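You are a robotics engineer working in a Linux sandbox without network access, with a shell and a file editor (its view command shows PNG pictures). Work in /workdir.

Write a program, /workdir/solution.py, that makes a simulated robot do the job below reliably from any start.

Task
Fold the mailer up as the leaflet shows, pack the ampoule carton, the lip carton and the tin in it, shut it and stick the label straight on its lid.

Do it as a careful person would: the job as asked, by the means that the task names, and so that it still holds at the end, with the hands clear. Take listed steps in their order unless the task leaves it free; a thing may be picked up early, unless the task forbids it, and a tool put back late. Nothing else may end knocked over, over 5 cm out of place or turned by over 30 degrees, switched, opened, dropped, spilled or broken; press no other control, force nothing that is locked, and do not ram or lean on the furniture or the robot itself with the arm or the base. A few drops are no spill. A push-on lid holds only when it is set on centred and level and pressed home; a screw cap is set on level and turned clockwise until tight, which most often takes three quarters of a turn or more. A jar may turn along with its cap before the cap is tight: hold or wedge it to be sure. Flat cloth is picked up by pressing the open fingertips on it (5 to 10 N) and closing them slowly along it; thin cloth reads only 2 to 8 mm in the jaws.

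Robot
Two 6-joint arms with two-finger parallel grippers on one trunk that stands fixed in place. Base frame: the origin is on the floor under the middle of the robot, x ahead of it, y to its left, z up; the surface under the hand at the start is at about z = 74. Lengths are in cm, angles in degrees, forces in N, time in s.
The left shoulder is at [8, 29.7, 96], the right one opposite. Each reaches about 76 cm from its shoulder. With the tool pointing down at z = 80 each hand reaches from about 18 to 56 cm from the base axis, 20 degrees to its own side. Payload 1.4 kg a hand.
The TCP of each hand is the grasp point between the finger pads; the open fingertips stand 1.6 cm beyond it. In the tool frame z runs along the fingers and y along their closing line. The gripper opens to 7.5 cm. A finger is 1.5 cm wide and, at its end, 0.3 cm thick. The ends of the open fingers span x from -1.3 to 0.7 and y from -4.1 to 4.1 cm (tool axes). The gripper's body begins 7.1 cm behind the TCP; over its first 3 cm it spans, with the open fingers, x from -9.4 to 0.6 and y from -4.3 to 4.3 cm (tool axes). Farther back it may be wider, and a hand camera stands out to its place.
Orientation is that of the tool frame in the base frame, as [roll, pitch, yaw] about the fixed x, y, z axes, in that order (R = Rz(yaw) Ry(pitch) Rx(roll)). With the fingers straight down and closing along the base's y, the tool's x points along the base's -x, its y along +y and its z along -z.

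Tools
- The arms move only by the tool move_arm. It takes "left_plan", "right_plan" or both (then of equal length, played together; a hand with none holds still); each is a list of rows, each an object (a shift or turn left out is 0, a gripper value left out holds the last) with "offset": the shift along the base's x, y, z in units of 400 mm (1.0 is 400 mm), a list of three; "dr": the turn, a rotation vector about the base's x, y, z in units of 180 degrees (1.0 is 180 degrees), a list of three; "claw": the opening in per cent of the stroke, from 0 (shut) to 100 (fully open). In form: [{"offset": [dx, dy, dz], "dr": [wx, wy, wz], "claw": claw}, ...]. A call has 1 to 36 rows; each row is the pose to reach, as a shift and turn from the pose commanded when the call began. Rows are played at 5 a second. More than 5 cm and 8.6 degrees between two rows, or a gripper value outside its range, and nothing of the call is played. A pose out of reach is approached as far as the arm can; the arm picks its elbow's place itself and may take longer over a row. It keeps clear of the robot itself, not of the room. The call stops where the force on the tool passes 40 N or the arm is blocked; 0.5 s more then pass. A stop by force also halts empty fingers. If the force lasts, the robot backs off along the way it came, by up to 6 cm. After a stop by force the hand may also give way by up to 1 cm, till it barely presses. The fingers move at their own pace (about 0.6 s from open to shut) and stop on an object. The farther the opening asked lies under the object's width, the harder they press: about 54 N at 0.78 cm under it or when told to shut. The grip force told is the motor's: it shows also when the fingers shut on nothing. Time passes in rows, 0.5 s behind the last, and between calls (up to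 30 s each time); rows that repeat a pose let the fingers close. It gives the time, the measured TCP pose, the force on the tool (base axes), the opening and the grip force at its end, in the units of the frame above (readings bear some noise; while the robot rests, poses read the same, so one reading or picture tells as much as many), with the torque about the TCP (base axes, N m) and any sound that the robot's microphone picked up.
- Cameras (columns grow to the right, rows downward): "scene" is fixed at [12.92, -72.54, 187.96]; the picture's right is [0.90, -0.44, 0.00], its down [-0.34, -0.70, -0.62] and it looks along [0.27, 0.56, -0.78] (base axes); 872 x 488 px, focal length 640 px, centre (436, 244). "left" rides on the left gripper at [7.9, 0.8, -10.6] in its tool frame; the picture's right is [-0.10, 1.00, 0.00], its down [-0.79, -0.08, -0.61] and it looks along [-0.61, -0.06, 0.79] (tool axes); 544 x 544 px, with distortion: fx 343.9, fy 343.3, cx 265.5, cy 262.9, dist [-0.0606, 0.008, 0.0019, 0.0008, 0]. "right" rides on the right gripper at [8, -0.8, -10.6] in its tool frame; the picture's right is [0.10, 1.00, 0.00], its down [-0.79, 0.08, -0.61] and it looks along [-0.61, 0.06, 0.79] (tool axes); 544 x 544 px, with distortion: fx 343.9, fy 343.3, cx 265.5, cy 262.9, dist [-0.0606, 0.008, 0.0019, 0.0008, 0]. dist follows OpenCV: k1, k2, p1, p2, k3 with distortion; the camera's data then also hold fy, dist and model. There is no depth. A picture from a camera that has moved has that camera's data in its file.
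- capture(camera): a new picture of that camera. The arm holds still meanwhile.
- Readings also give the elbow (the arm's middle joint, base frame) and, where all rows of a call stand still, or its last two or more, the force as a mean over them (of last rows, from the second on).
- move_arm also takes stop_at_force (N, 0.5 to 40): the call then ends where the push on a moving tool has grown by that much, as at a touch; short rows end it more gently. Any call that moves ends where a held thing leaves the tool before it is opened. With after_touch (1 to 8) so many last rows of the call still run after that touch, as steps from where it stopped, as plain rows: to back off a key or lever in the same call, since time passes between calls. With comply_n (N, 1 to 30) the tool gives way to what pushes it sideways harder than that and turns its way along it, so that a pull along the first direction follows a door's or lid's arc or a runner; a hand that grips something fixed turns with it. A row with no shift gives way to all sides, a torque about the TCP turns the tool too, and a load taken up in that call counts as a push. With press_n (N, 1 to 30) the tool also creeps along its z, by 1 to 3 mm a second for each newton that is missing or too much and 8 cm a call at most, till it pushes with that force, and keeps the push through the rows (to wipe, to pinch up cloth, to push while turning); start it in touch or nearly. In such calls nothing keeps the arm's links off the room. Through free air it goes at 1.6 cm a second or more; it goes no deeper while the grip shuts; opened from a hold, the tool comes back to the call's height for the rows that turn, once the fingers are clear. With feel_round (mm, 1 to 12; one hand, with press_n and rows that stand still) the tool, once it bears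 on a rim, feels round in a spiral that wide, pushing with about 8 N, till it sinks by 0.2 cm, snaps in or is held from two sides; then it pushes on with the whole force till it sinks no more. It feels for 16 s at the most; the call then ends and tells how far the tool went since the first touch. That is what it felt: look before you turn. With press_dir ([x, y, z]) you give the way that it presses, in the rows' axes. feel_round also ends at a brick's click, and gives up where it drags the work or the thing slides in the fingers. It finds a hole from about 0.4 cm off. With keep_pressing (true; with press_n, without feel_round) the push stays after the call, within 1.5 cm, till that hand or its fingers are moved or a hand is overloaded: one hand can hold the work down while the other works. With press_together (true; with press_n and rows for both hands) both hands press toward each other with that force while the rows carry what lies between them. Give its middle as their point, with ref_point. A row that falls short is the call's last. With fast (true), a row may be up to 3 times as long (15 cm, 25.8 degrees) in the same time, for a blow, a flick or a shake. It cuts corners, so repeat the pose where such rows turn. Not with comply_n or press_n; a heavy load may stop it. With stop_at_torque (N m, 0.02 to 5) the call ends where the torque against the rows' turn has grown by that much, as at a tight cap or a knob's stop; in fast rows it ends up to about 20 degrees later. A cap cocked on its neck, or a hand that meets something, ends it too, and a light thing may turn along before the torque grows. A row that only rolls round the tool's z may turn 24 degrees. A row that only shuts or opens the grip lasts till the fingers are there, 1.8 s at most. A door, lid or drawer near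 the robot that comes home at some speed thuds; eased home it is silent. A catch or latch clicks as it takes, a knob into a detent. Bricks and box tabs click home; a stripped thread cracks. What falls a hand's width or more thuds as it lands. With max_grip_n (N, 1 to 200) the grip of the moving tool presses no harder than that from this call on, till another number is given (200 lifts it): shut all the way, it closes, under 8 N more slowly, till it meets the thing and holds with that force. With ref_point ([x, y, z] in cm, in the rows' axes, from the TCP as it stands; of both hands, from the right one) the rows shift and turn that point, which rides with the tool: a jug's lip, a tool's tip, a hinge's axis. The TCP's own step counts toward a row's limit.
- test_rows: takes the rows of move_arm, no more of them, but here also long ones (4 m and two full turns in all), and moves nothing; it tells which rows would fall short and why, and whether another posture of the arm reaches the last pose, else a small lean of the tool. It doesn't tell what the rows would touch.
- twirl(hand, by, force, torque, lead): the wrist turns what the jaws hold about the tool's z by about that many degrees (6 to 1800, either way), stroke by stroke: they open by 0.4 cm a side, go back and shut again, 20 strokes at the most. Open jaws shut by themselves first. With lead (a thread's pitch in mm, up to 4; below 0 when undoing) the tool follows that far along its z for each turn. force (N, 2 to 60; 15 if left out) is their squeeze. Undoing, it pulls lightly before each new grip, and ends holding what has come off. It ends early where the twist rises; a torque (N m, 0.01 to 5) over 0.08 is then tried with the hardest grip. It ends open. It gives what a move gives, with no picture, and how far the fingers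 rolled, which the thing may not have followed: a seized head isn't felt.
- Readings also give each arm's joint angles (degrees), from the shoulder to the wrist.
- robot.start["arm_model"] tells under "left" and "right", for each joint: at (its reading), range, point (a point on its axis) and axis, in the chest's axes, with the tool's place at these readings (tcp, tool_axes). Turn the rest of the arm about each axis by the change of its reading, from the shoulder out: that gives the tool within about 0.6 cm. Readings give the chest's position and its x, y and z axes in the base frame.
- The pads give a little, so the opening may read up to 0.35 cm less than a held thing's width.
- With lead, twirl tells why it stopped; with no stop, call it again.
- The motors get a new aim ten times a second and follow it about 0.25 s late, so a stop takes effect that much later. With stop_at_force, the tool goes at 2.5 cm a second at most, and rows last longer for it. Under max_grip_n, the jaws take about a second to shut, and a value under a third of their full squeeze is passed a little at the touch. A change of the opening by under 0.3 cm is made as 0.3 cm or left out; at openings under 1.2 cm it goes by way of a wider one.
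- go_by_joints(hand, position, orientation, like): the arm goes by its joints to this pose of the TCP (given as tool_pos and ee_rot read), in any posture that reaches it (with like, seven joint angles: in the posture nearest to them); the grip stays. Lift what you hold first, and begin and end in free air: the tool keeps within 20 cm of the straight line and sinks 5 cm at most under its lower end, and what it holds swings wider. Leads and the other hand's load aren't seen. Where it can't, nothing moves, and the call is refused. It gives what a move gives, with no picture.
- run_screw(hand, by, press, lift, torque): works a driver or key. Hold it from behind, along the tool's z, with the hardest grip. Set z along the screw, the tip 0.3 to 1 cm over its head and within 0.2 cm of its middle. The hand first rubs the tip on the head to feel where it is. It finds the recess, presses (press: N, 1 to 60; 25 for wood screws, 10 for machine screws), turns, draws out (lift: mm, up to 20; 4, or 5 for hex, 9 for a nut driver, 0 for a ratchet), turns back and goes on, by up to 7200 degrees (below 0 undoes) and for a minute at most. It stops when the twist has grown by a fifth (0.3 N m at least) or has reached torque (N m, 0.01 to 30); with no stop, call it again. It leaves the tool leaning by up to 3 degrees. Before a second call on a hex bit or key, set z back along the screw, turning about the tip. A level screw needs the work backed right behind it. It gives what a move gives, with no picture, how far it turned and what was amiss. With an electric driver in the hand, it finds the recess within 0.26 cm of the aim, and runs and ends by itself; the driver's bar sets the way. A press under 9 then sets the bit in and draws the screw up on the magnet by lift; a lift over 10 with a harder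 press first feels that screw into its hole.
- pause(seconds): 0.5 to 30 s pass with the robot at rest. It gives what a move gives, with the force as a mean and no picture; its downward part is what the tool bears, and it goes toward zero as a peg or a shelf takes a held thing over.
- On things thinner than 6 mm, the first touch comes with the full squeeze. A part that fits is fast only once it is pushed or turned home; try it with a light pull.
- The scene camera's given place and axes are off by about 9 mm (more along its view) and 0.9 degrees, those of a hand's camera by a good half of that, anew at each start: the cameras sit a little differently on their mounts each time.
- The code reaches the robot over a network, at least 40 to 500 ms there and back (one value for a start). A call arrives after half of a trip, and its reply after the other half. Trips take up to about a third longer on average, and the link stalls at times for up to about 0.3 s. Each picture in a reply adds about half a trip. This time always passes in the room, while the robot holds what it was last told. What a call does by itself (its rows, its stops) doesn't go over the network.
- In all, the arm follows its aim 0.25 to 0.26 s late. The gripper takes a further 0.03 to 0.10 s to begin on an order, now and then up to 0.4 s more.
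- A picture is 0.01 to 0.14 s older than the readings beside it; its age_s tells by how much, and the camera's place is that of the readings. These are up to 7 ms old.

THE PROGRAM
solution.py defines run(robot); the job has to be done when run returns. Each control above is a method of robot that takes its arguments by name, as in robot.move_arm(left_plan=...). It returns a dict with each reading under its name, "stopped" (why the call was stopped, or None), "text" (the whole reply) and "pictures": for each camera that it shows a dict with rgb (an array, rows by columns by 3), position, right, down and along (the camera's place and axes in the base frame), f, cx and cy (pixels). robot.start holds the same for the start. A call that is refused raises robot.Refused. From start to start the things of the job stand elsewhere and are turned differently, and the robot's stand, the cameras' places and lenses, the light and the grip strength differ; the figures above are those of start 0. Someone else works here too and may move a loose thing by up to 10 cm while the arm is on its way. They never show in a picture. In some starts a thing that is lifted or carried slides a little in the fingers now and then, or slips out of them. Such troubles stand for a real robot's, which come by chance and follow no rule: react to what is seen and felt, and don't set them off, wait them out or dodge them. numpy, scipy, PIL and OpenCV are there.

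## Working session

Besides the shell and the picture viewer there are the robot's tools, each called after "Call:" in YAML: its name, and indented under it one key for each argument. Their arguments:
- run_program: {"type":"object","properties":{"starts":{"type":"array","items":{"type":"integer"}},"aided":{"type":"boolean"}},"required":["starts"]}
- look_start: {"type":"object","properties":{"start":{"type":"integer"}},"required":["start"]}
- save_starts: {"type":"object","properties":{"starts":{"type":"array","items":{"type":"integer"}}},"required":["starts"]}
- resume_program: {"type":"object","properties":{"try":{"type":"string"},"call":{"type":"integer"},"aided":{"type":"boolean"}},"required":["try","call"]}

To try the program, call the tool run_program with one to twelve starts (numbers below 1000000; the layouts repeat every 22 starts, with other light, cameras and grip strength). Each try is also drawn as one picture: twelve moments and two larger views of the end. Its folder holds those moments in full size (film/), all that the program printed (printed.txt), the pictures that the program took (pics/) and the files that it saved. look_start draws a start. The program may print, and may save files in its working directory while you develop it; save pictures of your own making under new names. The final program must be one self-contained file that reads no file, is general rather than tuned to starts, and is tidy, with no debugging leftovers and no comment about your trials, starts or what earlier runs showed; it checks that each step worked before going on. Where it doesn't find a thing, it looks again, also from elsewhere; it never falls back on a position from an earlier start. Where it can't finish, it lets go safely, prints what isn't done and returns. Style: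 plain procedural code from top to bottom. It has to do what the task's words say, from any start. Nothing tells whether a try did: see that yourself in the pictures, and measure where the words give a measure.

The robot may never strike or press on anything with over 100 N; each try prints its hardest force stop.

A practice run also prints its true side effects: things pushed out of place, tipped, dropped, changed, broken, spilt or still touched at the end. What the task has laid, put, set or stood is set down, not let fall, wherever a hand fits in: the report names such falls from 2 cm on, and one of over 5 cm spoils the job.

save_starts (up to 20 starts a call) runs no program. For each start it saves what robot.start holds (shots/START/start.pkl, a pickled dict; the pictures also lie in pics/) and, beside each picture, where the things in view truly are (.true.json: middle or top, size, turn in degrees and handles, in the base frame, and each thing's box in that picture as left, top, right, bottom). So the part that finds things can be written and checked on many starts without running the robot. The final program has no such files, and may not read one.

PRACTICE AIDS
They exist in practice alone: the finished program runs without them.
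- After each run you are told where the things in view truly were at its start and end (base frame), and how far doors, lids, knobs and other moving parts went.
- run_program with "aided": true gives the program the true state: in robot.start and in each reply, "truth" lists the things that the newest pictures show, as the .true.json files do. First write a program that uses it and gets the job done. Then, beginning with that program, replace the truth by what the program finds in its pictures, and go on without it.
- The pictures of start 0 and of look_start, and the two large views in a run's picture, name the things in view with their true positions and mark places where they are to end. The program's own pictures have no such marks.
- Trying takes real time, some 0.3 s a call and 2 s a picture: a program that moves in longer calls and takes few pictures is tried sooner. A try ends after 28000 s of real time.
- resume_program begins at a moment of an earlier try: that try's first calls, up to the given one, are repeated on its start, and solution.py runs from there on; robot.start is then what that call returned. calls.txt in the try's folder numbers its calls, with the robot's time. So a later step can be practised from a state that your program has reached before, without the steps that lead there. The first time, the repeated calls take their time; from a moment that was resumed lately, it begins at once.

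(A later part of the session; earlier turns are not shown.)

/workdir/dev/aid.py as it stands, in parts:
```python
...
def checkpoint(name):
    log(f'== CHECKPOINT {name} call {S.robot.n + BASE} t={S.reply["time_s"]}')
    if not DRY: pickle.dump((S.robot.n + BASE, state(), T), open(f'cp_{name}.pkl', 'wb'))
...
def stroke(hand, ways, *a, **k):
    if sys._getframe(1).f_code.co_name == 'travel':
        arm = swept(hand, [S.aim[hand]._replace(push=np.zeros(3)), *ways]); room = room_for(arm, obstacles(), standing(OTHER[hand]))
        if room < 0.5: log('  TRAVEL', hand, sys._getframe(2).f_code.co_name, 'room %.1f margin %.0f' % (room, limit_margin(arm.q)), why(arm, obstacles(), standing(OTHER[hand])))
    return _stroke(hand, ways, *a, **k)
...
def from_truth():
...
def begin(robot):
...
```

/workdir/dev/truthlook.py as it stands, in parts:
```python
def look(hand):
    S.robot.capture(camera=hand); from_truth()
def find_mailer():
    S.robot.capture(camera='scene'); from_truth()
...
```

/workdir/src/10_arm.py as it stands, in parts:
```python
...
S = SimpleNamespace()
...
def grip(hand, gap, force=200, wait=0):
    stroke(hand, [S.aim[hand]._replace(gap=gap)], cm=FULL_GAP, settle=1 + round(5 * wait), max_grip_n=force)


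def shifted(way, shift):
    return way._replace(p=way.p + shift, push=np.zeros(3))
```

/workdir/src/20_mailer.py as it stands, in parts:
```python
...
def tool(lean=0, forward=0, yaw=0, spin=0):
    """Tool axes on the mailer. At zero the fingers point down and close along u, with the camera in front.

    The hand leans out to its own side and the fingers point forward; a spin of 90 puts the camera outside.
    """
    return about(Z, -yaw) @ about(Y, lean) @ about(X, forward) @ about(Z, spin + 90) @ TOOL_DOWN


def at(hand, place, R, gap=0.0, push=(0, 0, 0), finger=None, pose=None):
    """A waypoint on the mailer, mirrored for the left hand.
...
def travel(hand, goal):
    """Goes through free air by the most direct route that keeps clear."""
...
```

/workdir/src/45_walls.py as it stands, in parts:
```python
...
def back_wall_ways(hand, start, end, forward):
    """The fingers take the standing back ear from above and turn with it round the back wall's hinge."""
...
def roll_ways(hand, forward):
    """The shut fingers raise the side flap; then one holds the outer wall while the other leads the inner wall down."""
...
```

View /workdir/v/a.png

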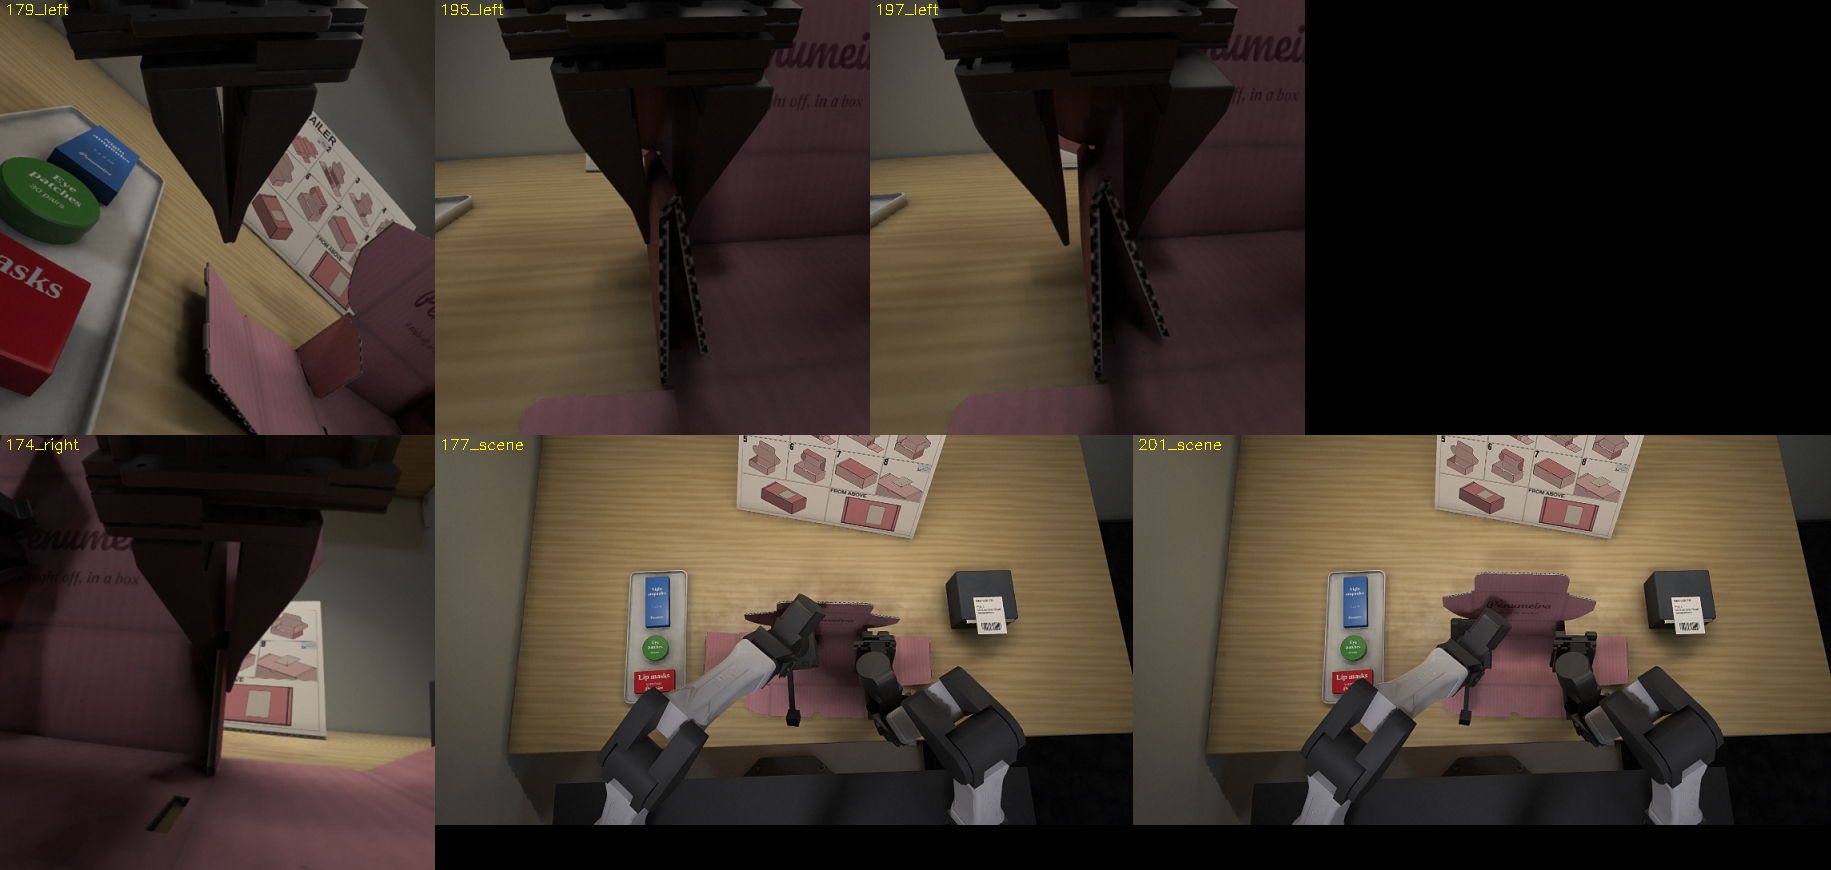

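```bash
cd /workdir && cat > dev/t3.py <<'E'
def run(robot):
    begin(robot); from_truth()
    stroke('right', back_wall_ways('right', 26, 87, -2).carry[-1:]); look('right')
    hand = 'left'
    ways = roll_ways(hand, 28)
    travel(hand, ways.enter[0]); look(hand)
    ways = roll_ways(hand, 28)
    stroke(hand, ways.enter, cm=1.8)
    stroke(hand, ways.carry, max_grip_n=200); look(hand)
    for way in ways.roll: stroke(hand, [way])
    look(hand); checkpoint('r1')
    R = tool(0, 28)
    stroke(hand, [at(hand, (9.6, -0.3, 1.2), R, 2.4, push=(0, 0, -6))]); look(hand)
    grip(hand, 1.6); grip(hand, 1.2); grip(hand, 0); look(hand)
    stroke(hand, [S.aim[hand]._replace(push=-14 * Z)]); look(hand)
    checkpoint('rolled')
    stroke('left', [shifted(S.aim[hand], 0)._replace(gap=4)]); look('left'); grip('right', 3, wait=1); look('right'); find_mailer()
E
dev/mk dev/t3.py -r runs/036_start1/cp_back.pkl -d 1
```

```text
--- start 1
dry ok 29.6 s 26 calls 10 looks
```

Call:
resume_program:
  try: "runs/036_start1"
  call: 143
  aided: true

```text
start 1: the program ran to its end; ended at 286 s after 26 calls; force stops 0; side effects: none; picture: runs/037_start1/film.png
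truly, at the start (base frame, cm): mailer middle [40.7, -3.7, 74.1], turned -99.0 degrees; ampoule carton middle [54.5, 28.5, 75.2], turned -88.0 degrees; mailer inside top [41.1, -3.8, 74.3], turned -99.0 degrees; lip carton middle [36.5, 28.5, 75.2], turned -88.0 degrees; tin middle [43.8, 28.5, 75.2], turned -90.0 degrees; label middle [47.0, -42.6, 81.5], turned -90.0 degrees; label feeder middle [51.3, -42.6, 77.7], turned -90.0 degrees; mailer right inner wall middle [37.5, -24.7, 74.1], turned to 0.0 degrees (shut 90.0, open 0.0); mailer right wall top middle [38.1, -21.0, 74.1], turned to 0.0 degrees (shut 90.0, open 0.0); goods tray middle [47.0, 28.5, 74.6], turned -90.0 degrees; mailer right outer wall middle [38.7, -17.3, 74.1], turned to -0.0 degrees (shut 90.0, open 0.0); mailer right front ear middle [30.0, -14.8, 74.1], turned to -0.0 degrees (shut 90.0, open 0.0); mailer right back ear middle [47.6, -17.4, 74.1], turned to 0.0 degrees (shut 90.0, open 0.0); mailer left inner wall middle [43.9, 17.2, 74.1], turned to 0.0 degrees (shut 90.0, open 0.0); mailer left front ear middle [33.8, 10.0, 74.1], turned to -0.0 degrees (shut 90.0, open 0.0); mailer left wall top middle [43.4, 13.6, 74.1], turned to 0.0 degrees (shut 90.0, open 0.0)
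truly, at the end (base frame, cm): mailer middle [40.2, -7.3, 74.1], turned -94.0 degrees; ampoule carton middle [54.5, 28.5, 75.2], turned -88.0 degrees; mailer inside top [40.6, -7.3, 74.3], turned -94.0 degrees; lip carton middle [36.5, 28.5, 75.2], turned -88.0 degrees; tin middle [43.8, 28.5, 75.2], turned -90.0 degrees; label middle [47.0, -42.6, 81.5], turned -90.0 degrees; mailer left outer wall middle [40.9, 3.0, 77.6], turned to 89.6 degrees (shut 90.0, open 0.0); mailer left inner wall middle [40.9, 2.3, 77.7], turned to 99.8 degrees (shut 90.0, open 0.0); mailer right back ear middle [43.1, -17.5, 77.7], turned to 90.5 degrees (shut 90.0, open 0.0); mailer left wall top middle [40.9, 2.7, 81.0], turned to 79.5 degrees (shut 90.0, open 0.0); mailer right outer wall middle [39.3, -21.0, 74.2], turned to 0.0 degrees (shut 90.0, open 0.0); mailer right lid wing middle [46.6, -19.5, 86.3], turned to 0.1 degrees (shut 90.0, open 0.0); mailer left front ear middle [32.2, 5.8, 74.2], turned to 0.2 degrees (shut 90.0, open 0.0); mailer right wall top middle [39.0, -24.7, 74.2], turned to 7.2 degrees (shut 90.0, open 0.0); mailer back wall middle [46.3, -7.7, 77.5], turned to 82.6 degrees (shut 90.0, open 0.0); mailer right inner wall middle [38.8, -28.1, 75.5], turned to 15.6 degrees (shut 90.0, open 0.0)
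truly, parts that move: mailer right inner wall turns from 90 (shut) to 0 (open) degrees: 0 at the start, 0 to 15.7 on the way, 15.6 at the end; mailer right wall top turns from 90 (shut) to 0 (open) degrees: 0 at the start, 0 to 7.2 on the way, 7.2 at the end; mailer right outer wall turns from 90 (shut) to 0 (open) degrees: -0 at the start, -0 to 0.2 on the way, 0 at the end; mailer right front ear turns from 90 (shut) to 0 (open) degrees: -0 at the start, -0 to 0.1 on the way, 0.1 at the end; mailer right back ear turns from 90 (shut) to 0 (open) degrees: 0 at the start, 0 to 96 on the way, 90.5 at the end; mailer left inner wall turns from 90 (shut) to 0 (open) degrees: 0 at the start, 0 to 110.9 on the way, 99.8 at the end; mailer left front ear turns from 90 (shut) to 0 (open) degrees: -0 at the start, -0 to 0.2 on the way, 0.2 at the end; mailer left wall top turns from 90 (shut) to 0 (open) degrees: 0 at the start, 0 to 98.6 on the way, 79.5 at the end
```

```bash
cd /workdir && dev/lg; ls runs/037*/pics/*.png
```

```text
runs/037_start1
#144 run r tip 10.0 4.2 5.0 err -0.2 0.2 0.4 F 1 -4 -1 g0.2 | 40.5,-6.6,-95 t1 bw:86 lbe:96 rbe:88 riw:16 rwT:7
#145 cap r 40.5,-6.6,-95 t1 bw:86 lbe:96 rbe:88 riw:16 rwT:7
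#147 cap l 40.5,-6.6,-95 t1 bw:86 liw:14 lwT:6 rbe:88 riw:16 rwT:7
#148 run l tip 22.8 -0.7 0.9 err 0.5 0.0 -0.1 F 3 1 -0 g0.0 | 40.5,-6.8,-94 t1 bw:86 liw:15 lwT:8 rbe:89 riw:16 rwT:7
#149 run l tip 8.9 -0.4 7.2 err 0.1 0.3 0.3 F 3 -3 4 g7.28 | 40.3,-7.0,-93 t1 bw:86 lbe:96 liw:25 low:91 lwT:15 rbe:90 rwT:7
#150 cap l 40.3,-7.0,-93 t1 bw:86 liw:25 low:91 lwT:15 rbe:90 rwT:7
#151 run l tip 8.9 0.2 6.7 err 0.2 0.4 0.5 F 4 -2 -1 g6.76 | 40.3,-7.1,-94 t1 bw:86 liw:35 low:91 lwT:28 rbe:90 rwT:7
#152 run l tip 8.3 0.3 6.3 err -0.2 0.6 0.9 F 2 -2 -0 g5.92 | 40.3,-7.2,-94 t1 bw:86 liw:36 low:91 lwT:50 rbe:90 rwT:7
#153 run l tip 7.9 0.5 5.4 err -0.8 0.7 0.9 F 3 -4 2 g4.84 | 40.3,-7.2,-94 t0 bw:86 liw:34 low:91 lwT:74 rbe:90 rwT:7
#154 run l tip 8.2 0.5 4.7 err -0.9 0.7 1.0 F 2 -3 3 g3.5 | 40.3,-7.2,-94 t0 bw:86 liw:35 low:90 lwT:98 rbe:90 rwT:7
#155 run l tip 8.8 0.5 4.2 err -1.1 0.7 1.6 F 4 -4 7 g1.94 | 40.2,-7.4,-94 t0 bw:87 liw:62 low:90 lwT:99 rbe:90 rwT:7
#156 cap l 40.2,-7.4,-94 t0 bw:87 liw:62 low:90 lwT:99 rbe:90 rwT:7
== CHECKPOINT r1 call 156 t=274.1
#157 run l tip 9.1 -0.1 2.2 err -0.5 0.2 1.0 F 4 -3 12 g2.48 | 40.2,-7.1,-94 t0 bw:86 liw:65 low:89 lwT:97 rbe:90 rwT:7
#158 cap l 40.2,-7.1,-94 t0 bw:86 lbe:89 liw:65 low:89 lwT:97 rbe:90 rwT:7
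#159 run l tip 9.0 -0.1 2.2 err -0.3 0.2 1.0 F 4 -3 12 g1.86 | 40.2,-7.2,-94 t0 bw:86 lbe:91 liw:91 low:90 lwT:77 rbe:90 rwT:7
#160 run l tip 9.2 -0.1 2.2 err -0.1 0.2 1.0 F 3 -2 13 g1.24 | 40.2,-7.3,-94 t0 bw:86 lbe:91 liw:106 low:90 lwT:69 rbe:90 rwT:7
#161 run l tip 9.3 -0.1 2.2 err -0.0 0.1 1.0 F 2 -1 13 g0.84 | 40.2,-7.4,-94 t0 bw:86 lbe:90 liw:111 low:90 lwT:69 rbe:91 rwT:7
#162 cap l 40.2,-7.4,-94 t0 bw:86 liw:111 low:90 lwT:69 rbe:91 rwT:7
#163 run l tip 9.7 -0.3 2.1 err 0.1 0.0 0.9 F 2 -2 20 g0.84 | 40.2,-7.4,-94 t0 bw:86 liw:111 low:90 lwT:69 rbe:91 rwT:7
#164 cap l 40.2,-7.4,-94 t0 bw:86 liw:111 low:90 lwT:69 rbe:91 rwT:7
== CHECKPOINT rolled call 164 t=281.2
#165 run l tip 9.9 -0.1 1.3 err 0.3 0.2 0.1 F 4 -4 -0 g4.04 | 40.2,-7.3,-94 t0 bw:86 liw:100 low:90 lwT:79 rbe:90 riw:16 rwT:7
#166 cap l 40.2,-7.3,-94 t0 bw:86 liw:100 low:90 lwT:79 rbe:90 riw:16 rwT:7
#167 run r tip 9.5 4.6 4.9 err 0.1 0.2 0.3 F -1 1 -2 g3.0 | 40.2,-7.3,-94 t0 bw:83 liw:100 low:90 lwT:80 rbe:90 riw:16 rwT:7
#168 cap r 40.2,-7.3,-94 t0 bw:83 liw:100 low:90 lwT:80 rbe:90 riw:16 rwT:7
#169 cap s 40.2,-7.3,-94 t0 bw:83 liw:100 low:90 lwT:80 rbe:90 riw:16 rwT:7
runs/037_start1/pics/178_scene.png
runs/037_start1/pics/180_right.png
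runs/037_start1/pics/182_left.png
runs/037_start1/pics/185_left.png
runs/037_start1/pics/192_left.png
runs/037_start1/pics/194_left.png
runs/037_start1/pics/198_left.png
runs/037_start1/pics/200_left.png
runs/037_start1/pics/202_left.png
runs/037_start1/pics/205_right.png
runs/037_start1/pics/206_scene.png
```

```bash
cd /workdir; ls; ls src dev; cat src/10_arm.py
```

```text
dev
old
pics
runs
shots
solution.py
src
start0
v
dev:
aid.py
base.py
coll.py
coll0.py
e2.py
e3.py
e_lift.py
exp.py
kin.py
lg
mk
probes.py
sheet.py
t1.py
t2.py
t3.py
t4.py
t5.py
truthlook.py

src:
10_arm.py
20_mailer.py
40_fold.py
45_walls.py
"""Folds the mailer, packs the three goods in it, shuts it and sticks the label on its lid.

Lengths are in cm, angles in degrees and forces in N. Places on the mailer are given as
(u, v, z): u along the floor to the right, v toward the lid, z above the table. A hand's
strokes are written as for the right hand, and mirrored in u for the left.
"""
from collections import namedtuple
from itertools import product
from types import SimpleNamespace

import cv2
import numpy as np
from scipy.optimize import least_squares
from scipy.spatial import cKDTree
from scipy.spatial.transform import Rotation

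HANDS = ('left', 'right')
OTHER = {'left': 'right', 'right': 'left'}
OUTWARD = {'left': -1, 'right': 1}
TABLE = 74.0
X, Y, Z = np.eye(3)
S = SimpleNamespace()


class Failed(Exception):
    """A step that could not be done."""


# ---------------------------------------------------------------- geometry

def about(axis, degrees):
    return Rotation.from_rotvec(np.multiply.outer(degrees, axis), degrees=True).as_matrix()


def turn_between(a, b):
    """The rotation vector, in degrees, that takes orientation a to b."""
    return Rotation.from_matrix(b @ np.swapaxes(a, -1, -2)).as_rotvec(degrees=True)


def turned(vector):
    return Rotation.from_rotvec(vector, degrees=True).as_matrix()


def cos_sin(degrees):
    return np.cos(np.radians(degrees)), np.sin(np.radians(degrees))


def wrap(degrees, period=360):
    return (degrees + period / 2) % period - period / 2


def length(vectors):
    return np.linalg.norm(vectors, axis=-1)


# ---------------------------------------------------------------- the arms

LIMITS = np.array([[-148, 173], [-88, 118], [22, 175], [-88, 88], [2, 178], [-118, 118]], float)
STIFFNESS = np.array([80, 80, 80, 10, 10, 10.0])
JOINT_FRICTION = np.array([0.3, 0.9, 0.55, 0.45, 0.4, 0.4])
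TOOL_DOWN = np.diag([-1.0, 1.0, -1.0])
FINGERTIP = 1.6
WRIST_TO_TIP = np.array([4.4, 0, 16.63 + FINGERTIP])
FULL_GAP = 7.5
BEAM = (16.3, 88.7)


def row_of_balls(link, first, last, radius, count):
    return [(link, *centre, radius) for centre in np.linspace(first, last, count)]


# Link (upper arm, forearm, wrist, hand), centre in that link's frame and radius.
ARM_BALLS = np.array(
    row_of_balls(0, (0, 0, 13), (0, 0, 26.4), 4.2, 3)
    + row_of_balls(1, (0, 0, 0), (2.3, 0, 6), 5.5, 2)
    + row_of_balls(1, (4, 0, 7), (21, 0, 5), 3.2, 6)
    + row_of_balls(1, (24.6, 0, 6), (24.6, 0, 6), 4.6, 1)
    + row_of_balls(2, (0.4, 0, 6), (4.5, 0, 2.6), 2.9, 3)
    + row_of_balls(2, (5, 0, 0), (7.2, 0, -1.2), 2.8, 2)
    + row_of_balls(2, (7.5, 0, 1), (7.5, 0, 2.4), 2.6, 2)
    + row_of_balls(3, (-4.4, 0, -19.6), (-4.4, 0, -13.6), 3.0, 3)
    + row_of_balls(3, (-8, -2.9, -10.2), (-0.8, -2.9, -10.2), 1.6, 4)
    + row_of_balls(3, (-8, 2.9, -10.2), (-0.8, 2.9, -10.2), 1.6, 4)
    + row_of_balls(3, (-8, 0, -10.2), (-0.8, 0, -10.2), 1.6, 2)
    + row_of_balls(3, (1, 0, -13.1), (6, 0, -13.1), 1.2, 3)
    + row_of_balls(3, (8.5, 0, -13), (8.5, 0, -13), 2.2, 1))
# A finger as balls: x and z from its tip, and radius.
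FINGER_BALLS = np.array([(0, -0.5, 0.5), (-0.4, -2, 0.7), (0, -4, 0.7), (-2.3, -4, 0.7),
                         (-0.2, -6.6, 0.9), (-2.2, -6.6, 0.9), (-4.2, -6.6, 0.9)])

# A waypoint: the middle between the fingertips, the tool's axes, the push and the opening.
Way = namedtuple('Way', 'p R push gap')


def shoulder(hand):
    return np.array([6, -30.0 * OUTWARD[hand], 96])


def joints_for(hand, p, R):
    """Joint angles for stacks of fingertip poses; an elbow angle of zero marks those out of reach."""
    side = -OUTWARD[hand]
    wrist = p - R @ WRIST_TO_TIP - shoulder(hand)
    azimuth = np.degrees(np.arctan2(wrist[:, 1], wrist[:, 0]))
    pitch, roll, spin = Rotation.from_matrix(about(Z, -azimuth) @ R @ TOOL_DOWN).as_euler('YXZ', degrees=True).T
    out = length(wrist[:, :2]) - 2 + 7.4 * cos_sin(pitch)[1]
    up = wrist[:, 2] + 7.4 * cos_sin(pitch)[0]
    upper, fore = 26.4, np.hypot(24.5, 6)
    cosine = (out ** 2 + up ** 2 - upper ** 2 - fore ** 2) / (2 * upper * fore)
    bend = np.arccos(np.clip(cosine, -1, 1))
    second = np.degrees(np.arctan2(out, up) - np.arctan2(fore * np.sin(bend), upper + fore * np.cos(bend)))
    third = np.degrees(bend + np.arctan2(6, 24.5)) - 100 * np.maximum(cosine - 1, 0)
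    return np.column_stack([-side * azimuth, second, third, pitch - second - third + 180, 90 + side * roll, side * spin])


def link_frames(hand, q):
    """Origins and axes of the upper arm, the forearm, the wrist and the fingertips."""
    side = -OUTWARD[hand]
    swing = about(Z, -side * q[:, 0])
    upper = swing @ about(Y, q[:, 1])
    fore = upper @ about(Y, q[:, 2] - 90)
    wrist = fore @ about(Y, q[:, 3] - 90)
    tool = wrist @ about(X, side * (q[:, 4] - 90)) @ about(Z, side * q[:, 5]) @ TOOL_DOWN
    root = shoulder(hand) + swing @ [2, 0, 0]
    elbow = root + upper @ [0, 0, 26.4]
    joint = elbow + fore @ [24.5, 0, 6] + wrist @ [0, 0, -7.4]
    return np.stack([root, elbow, joint, joint + tool @ WRIST_TO_TIP], 1), np.stack([upper, fore, wrist, tool], 1)


def tip_poses(hand, q):
    origins, axes = link_frames(hand, q)
    return origins[:, 3], axes[:, 3]


def loaded_joints(hand, ways):
    """The joint angles of the waypoints, and those to command so that the soft joints give their push."""
    q = joints_for(hand, np.array([w.p for w in ways]), np.array([w.R for w in ways]))
    push = np.array([w.push for w in ways])
    if not push.any():
        return q, q
    here = tip_poses(hand, q)[0]
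    levers = np.stack([tip_poses(hand, q + nudge)[0] - here for nudge in 0.01 * np.eye(6)], 1) / np.radians(0.01) / 100
    return q, q + np.degrees(np.einsum('njk,nk->nj', levers, push) / STIFFNESS)


def limit_margin(q):
    return min((q - LIMITS[:, 0]).min(), (LIMITS[:, 1] - q).min())


def arm_balls(hand, q, gaps):
    """Centres (row, ball, xyz) and radii of the balls that fill the arm; the fingers' come last."""
    origins, axes = link_frames(hand, q)
    link = ARM_BALLS[:, 0].astype(int)
    centres = [origins[:, link] + np.einsum('nbij,bj->nbi', axes[:, link], ARM_BALLS[:, 1:4])]
    for side in (-1, 1):
        across = side * (np.asarray(gaps)[:, None] / 2 + 0.1 - 0.1 * FINGER_BALLS[:, 1])
        local = np.stack(np.broadcast_arrays(FINGER_BALLS[:, 0], across, FINGER_BALLS[:, 1]), -1)
        centres.append(origins[:, 3:] + np.einsum('nij,nbj->nbi', axes[:, 3], local))
    return np.concatenate(centres, 1), np.r_[ARM_BALLS[:, 4], FINGER_BALLS[:, 2], FINGER_BALLS[:, 2]]


def between(a, b, share):
    return Way(a.p + share * (b.p - a.p), turned(share * turn_between(a.R, b.R)) @ a.R,
               a.push + share * (b.push - a.push), a.gap + share * (b.gap - a.gap))


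def steps_between(a, b, cm, degrees):
    return max(1, int(np.ceil(max(length(b.p - a.p) / cm, length(turn_between(a.R, b.R)) / degrees,
                                  length(b.push - a.push) / 8, abs(b.gap - a.gap) / (1.2 * cm)))))


def filled(plans, cm, degrees):
    """The hands' waypoints with steps between them, in equal number for each hand."""
    dense = {hand: [ways[0]] for hand, ways in plans.items()}
    for k in range(1, len(next(iter(plans.values())))):
        count = max(steps_between(ways[k - 1], ways[k], cm, degrees) for ways in plans.values())
        for hand, ways in plans.items():
            dense[hand] += [between(ways[k - 1], ways[k], (i + 1) / count) for i in range(count)]
    return dense


# ---------------------------------------------------------------- moving

def reading(hand):
    """The fingertips' pose as the robot reads it."""
    R = Rotation.from_euler('xyz', S.reply[hand + '_ee_rot'], degrees=True).as_matrix()
    return Way(S.reply[hand + '_tool_pos'] + FINGERTIP * R[:, 2], R, np.zeros(3), S.reply[hand + '_finger_gap'])


def start_from_reading(hand, gap):
    S.aim[hand] = S.sent[hand] = reading(hand)._replace(gap=gap)
    S.lead[hand] = np.zeros(6)


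def commands(hand, ways):
    """Poses to command for these waypoints, ahead of them by the load and by the joints' friction."""
    q = loaded_joints(hand, ways)[1]
    if limit_margin(q[1:]) < -3:
        raise Failed(f'the {hand} hand cannot reach a place')
    leads = [S.lead[hand]]
    for step in np.diff(q, axis=0):
        leads.append(np.clip(leads[-1] + step / 0.25, -1, 1))
    S.lead[hand] = leads[-1]
    q = np.clip(q + np.array(leads) * JOINT_FRICTION, LIMITS[:, 0] + 0.5, LIMITS[:, 1] - 0.5)
    poses = [Way(p, R, np.zeros(3), w.gap) for p, R, w in zip(*tip_poses(hand, q), ways)]
    return [S.sent[hand]] + poses[1:]


def row_for(origin, way):
    shift = way.p - origin.p - FINGERTIP * (way.R[:, 2] - origin.R[:, 2])
    return {'offset': (shift / 40).tolist(), 'dr': (turn_between(origin.R, way.R) / 180).tolist(),
            'claw': float(np.clip(100 * way.gap / FULL_GAP, 0, 100))}


def move(plans, cm=3.5, degrees=7, settle=1, **options):
    """Takes the hands through their waypoints together. Tells whether they went without a stop."""
    dense = filled({hand: [S.aim[hand], *ways] for hand, ways in plans.items()}, cm, degrees)
    rows = filled({hand: commands(hand, ways) for hand, ways in dense.items()}, 4.6, 8.3)
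    rows = {hand: ways[1:] + ways[-1:] * settle for hand, ways in rows.items()}
    for first in range(0, len(next(iter(rows.values()))), 36):
        part = {hand: ways[first:first + 36] for hand, ways in rows.items()}
        S.reply = S.robot.move_arm(**{hand + '_plan': [row_for(S.sent[hand], w) for w in ways]
                                      for hand, ways in part.items()}, **options)
        if S.reply['stopped'] or 'out of reach' in S.reply['text']:
            for hand in part:
                start_from_reading(hand, S.aim[hand].gap)
            return False
        S.sent.update({hand: ways[-1] for hand, ways in part.items()})
    S.aim.update({hand: ways[-1] for hand, ways in plans.items()})
    return True


def stroke(hand, ways, cm=1.2, **options):
    if not move({hand: ways}, cm, **options):
        raise Failed(f'the {hand} hand was stopped on its way')


def grip(hand, gap, force=200, wait=0):
    stroke(hand, [S.aim[hand]._replace(gap=gap)], cm=FULL_GAP, settle=1 + round(5 * wait), max_grip_n=force)


def shifted(way, shift):
    return way._replace(p=way.p + shift, push=np.zeros(3))
```

```bash
cd /workdir; cat src/20_mailer.py
```

```text
# ---------------------------------------------------------------- the mailer

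CARD = 0.3
FLOOR_U, FLOOR_V, WALL = 10.33, 5.65, 6.8
EAR_U, TOP_U, INNER_U, FLAP_U = 10.0, 17.12, 17.8, 24.35
LID_V, TUCK_V, WING_U = 12.45, 23.38, 9.25
EAR = np.array([(EAR_U, 6.05), (15.1, 6.05), (15.1, 10.8), (12.75, 12.2), (EAR_U, 12.2)])
WING = np.array([(WING_U, 12.7), (9.9, 12.75), (11.3, 13.35), (13.0, 14.7), (14.4, 16.6), (15.05, 18.8),
                 (15.05, 20.7), (WING_U, 22.8)])

# A panel: the one it hangs on, a point of its hinge, the way it runs from there, and its flat outline.
Panel = namedtuple('Panel', 'parent hinge runs outline')


def rectangle(u0, u1, v0, v1):
    return np.array([(u0, v0), (u1, v0), (u1, v1), (u0, v1)])


def blank_panels():
    panels = {
        'floor': Panel(None, (0, 0), Y, rectangle(-FLOOR_U, FLOOR_U, -FLOOR_V, FLOOR_V)),
        'front wall': Panel('floor', (0, -FLOOR_V), -Y, rectangle(-EAR_U, EAR_U, -LID_V, -FLOOR_V)),
        'back wall': Panel('floor', (0, FLOOR_V), Y, rectangle(-EAR_U, EAR_U, FLOOR_V, LID_V)),
        'lid': Panel('back wall', (0, LID_V), Y, rectangle(-WING_U, WING_U, LID_V, TUCK_V)),
        'tuck flap': Panel('lid', (0, TUCK_V), Y, np.array([(-8.75, TUCK_V), (8.75, TUCK_V), (8.75, 27.5), (8.2, 28.9),
                                                           (6.8, 29.5), (-6.8, 29.5), (-8.2, 28.9), (-8.75, 27.5)]))}
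    for side, s in OUTWARD.items():
        for name, parent, hinge, outline in (
                ('front ear', 'front wall', EAR_U, EAR * (1, -1)),
                ('back ear', 'back wall', EAR_U, EAR),
                ('wing', 'lid', WING_U, WING),
                ('outer wall', 'floor', FLOOR_U, rectangle(FLOOR_U, TOP_U, -FLOOR_V, FLOOR_V)),
                ('wall top', side + ' outer wall', TOP_U, rectangle(TOP_U, INNER_U, -5.35, 5.35)),
                ('inner wall', side + ' wall top', INNER_U,
                 np.array([(INNER_U, -5.3), (FLAP_U, -4.95), (FLAP_U, 4.95), (INNER_U, 5.3)]))):
            panels[f'{side} {name}'] = Panel(parent, (s * hinge, 0), s * X, outline * (s, 1))
    return panels


PANELS = blank_panels()


def panel_frames(folds):
    """For each panel the turn and shift that take its flat outline to its place on the mailer."""
    frames = {None: (np.eye(3), CARD / 2 * Z)}
    for name, panel in PANELS.items():
        R, t = frames[panel.parent]
        fold, hinge = about(np.cross(panel.runs, Z), folds.get(name, 0.0)), np.array([*panel.hinge, 0])
        frames[name] = R @ fold, t + R @ (hinge - fold @ hinge)
    return frames


def grid_in(outline, step):
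    low, high = outline.min(0), outline.max(0)
    axes = [np.linspace(a, b, int(np.ceil((b - a) / step)) + 1) for a, b in zip(low, high)]
    contour = outline.astype(np.float32)
    return np.array([p for p in product(*axes) if cv2.pointPolygonTest(contour, p, True) > -0.2])


def along_outline(outline, step):
    return np.vstack([np.linspace(a, b, int(np.ceil(length(b - a) / step)), endpoint=False)
                      for a, b in zip(outline, np.roll(outline, -1, 0))])


PANEL_POINTS = {name: grid_in(panel.outline, 1.3) for name, panel in PANELS.items()}
BLANK_OUTLINE = np.pad(np.vstack([along_outline(panel.outline, 3) for panel in PANELS.values()]), ((0, 0), (0, 1)))


def placed(pose, points):
    """Points of a thing's own frame in the base frame, for its pose (x, y, yaw) on the table."""
    return np.asarray(points) @ about(Z, pose[2]).T + (pose[0], pose[1], TABLE)


def mailer_points(folds, without=()):
    frames = panel_frames(folds)
    return placed(S.mailer, np.vstack([points @ frames[name][0][:, :2].T + frames[name][1]
                                       for name, points in PANEL_POINTS.items() if name not in without]))


def tool(lean=0, forward=0, yaw=0, spin=0):
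    """Tool axes on the mailer. At zero the fingers point down and close along u, with the camera in front.

    The hand leans out to its own side and the fingers point forward; a spin of 90 puts the camera outside.
    """
    return about(Z, -yaw) @ about(Y, lean) @ about(X, forward) @ about(Z, spin + 90) @ TOOL_DOWN


def at(hand, place, R, gap=0.0, push=(0, 0, 0), finger=None, pose=None):
    """A waypoint on the mailer, mirrored for the left hand.

    With finger (a direction), it is the tip of the finger on that side that comes to the place.
    """
    place = np.array(place, float)
    if finger is not None:
        place -= np.sign(R[:, 1] @ finger) * gap / 2 * R[:, 1]
    pose = S.mailer if pose is None else pose
    to_base = about(Z, pose[2]) @ np.diag([OUTWARD[hand], 1, 1])
    return Way(placed(pose, np.zeros(3)) + to_base @ place + S.slip[hand],
               S.twist[hand] @ to_base @ R @ np.diag([1, OUTWARD[hand], 1]), to_base @ np.array(push, float), gap)


def dip(R):
    """How far the lowest corner of the shut fingers lies under the middle of their tips."""
    return 0.5 * abs(R[2, 0]) + 0.3 * abs(R[2, 1])


def tip_on_mailer(hand):
    offset = reading(hand).p - S.slip[hand] - placed(S.mailer, np.zeros(3))
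    return offset @ about(Z, S.mailer[2]) * (OUTWARD[hand], 1, 1)


# ---------------------------------------------------------------- choosing postures and routes

SIZES = {'tray': (13, 30, 2.2), 'feeder': (12, 11.8, 7.6), 'label': (6, 8, 7.6)}


def obstacles(without=(), sweeps=()):
    """Points of all that stands on the table, with the mailer also in the given further states of folding."""
    clouds = [mailer_points({**S.folds, **folds}, without) for folds in ({}, *sweeps)]
    for name, (width, depth, height) in SIZES.items():
        if name in S.places and name not in without:
            top = grid_in(rectangle(-width / 2, width / 2, -depth / 2, depth / 2), 1.5)
            clouds += [placed(S.places[name], np.c_[top, np.full(len(top), z)]) for z in np.arange(height, 0, -2.5)]
    points = np.vstack([*clouds, shoulder('left') - 50 * X])
    return cKDTree(points[points[:, 2] > TABLE + 0.9])


def swept(hand, ways):
    """The balls that the arm fills along these waypoints, as it stands and as it is commanded."""
    dense = filled({hand: list(ways)}, 4, 12)[hand]
    q, commanded = loaded_joints(hand, dense)
    gaps, strain = [w.gap for w in dense], length((commanded - q)[:, 3:] * (1.4, 1, 0.5)).max()
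    if commanded is not q:
        q, gaps = np.vstack([q, commanded]), gaps * 2
    centres, radii = arm_balls(hand, q, gaps)
    return SimpleNamespace(q=q, centres=centres, radii=radii, real=len(dense), strain=strain)


def room_for(arm, cloud, other):
    """The least room between an arm and the other arm, the robot's beam, the table and the things on it."""
    centres = arm.centres[:arm.real]
    rooms = [(cloud.query(centres, distance_upper_bound=9)[0] - arm.radii).min(),
             (centres[..., 2] - TABLE - arm.radii)[:, :len(ARM_BALLS)].min()]
    ahead, above = arm.centres[:, 5:, 0] - BEAM[0], arm.centres[:, 5:, 2] - BEAM[1]
    rooms.append((np.hypot(np.maximum(ahead, 0), np.maximum(above, 0)) - arm.radii[5:]).min())
    if other is not None:
        for radius in np.unique(other.radii):
            tree = cKDTree(other.centres[:, other.radii == radius].reshape(-1, 3))
            rooms.append((tree.query(arm.centres, distance_upper_bound=16)[0] - arm.radii).min() - radius - 0.5)
    return min(rooms)


def trouble(hand, ways, cloud, other):
    """A cost that grows as the waypoints near the joints' limits, a stretched arm, a strained wrist or a collision."""
    arm = swept(hand, ways)
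    margin = limit_margin(arm.q)
    if margin < 1:
        return 1000 - margin
    room = room_for(arm, cloud, other)
    return (max(7 - margin, 0) + 0.1 * max(55 - arm.q[:, 2].min(), 0) + 0.3 * max(arm.strain - 9, 0) + 5 * max(arm.strain - 16, 0)
            + 4 * max(1.5 - room, 0) + 30 * max(0.3 - room, 0))


def standing(hand):
    return swept(hand, [S.aim[hand]])


def choose(hand, make, cloud, other, **choices):
    """The arguments for make whose waypoints are the least trouble. Of each choice the first is liked best."""
    ranked = sorted(product(*(enumerate(values) for values in choices.values())), key=lambda c: sum(k for k, _ in c))
    best, least = None, np.inf
    for combination in ranked:
        cost = 0.5 * sum(k for k, _ in combination)
        if cost >= least:
            break
        arguments = dict(zip(choices, (value for _, value in combination)))
        cost += trouble(hand, make(**arguments), cloud, other)
        if cost < least:
            best, least = arguments, cost
    if least >= 1000:
        raise Failed(f'the {hand} hand finds no posture for its work')
    return best


def by_joints(hand, nodes):
    """Waypoints that lead from node to node evenly in all joints."""
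    q = joints_for(hand, np.array([w.p for w in nodes]), np.array([w.R for w in nodes]))
    ways = []
    for k, node in enumerate(nodes[1:]):
        count = steps_between(nodes[k], node, 3, 6)
        inner = tip_poses(hand, np.linspace(q[k], q[k + 1], count + 1))
        gaps = np.linspace(nodes[k].gap, node.gap, count + 1)
        ways += [Way(p, R, np.zeros(3), gap) for p, R, gap in zip(*inner, gaps)][1:-1] + [node]
    return ways


def parked(hand, gap):
    return Way(np.array([31, -27.0 * OUTWARD[hand], TABLE + 20]), TOOL_DOWN, np.zeros(3), gap)


def travel(hand, goal):
    """Goes through free air by the most direct route that keeps clear."""
    here = shifted(S.aim[hand], 0)
    cloud, other = obstacles(), standing(OTHER[hand])
    toward_park = parked(hand, goal.gap).p - (here.p + goal.p) / 2
    detours = [np.zeros(3), 4 * Z, 8 * Z, 13 * Z, 0.4 * toward_park, 8 * Z - 6 * X, 0.8 * toward_park]
    best, least = None, np.inf
    for k, detour in enumerate(detours):
        nodes = [here, shifted(here, detour), shifted(goal, detour), goal] if k else [here, goal]
        ways = by_joints(hand, nodes)
        cost = 0.5 * k + trouble(hand, [here, *ways], cloud, other)
        if cost < least:
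            best, least = ways, cost
        if least <= 0.5 * (k + 1):
            break
    stroke(hand, best, cm=4, degrees=8)


def park(hand):
    travel(hand, parked(hand, S.aim[hand].gap))
```

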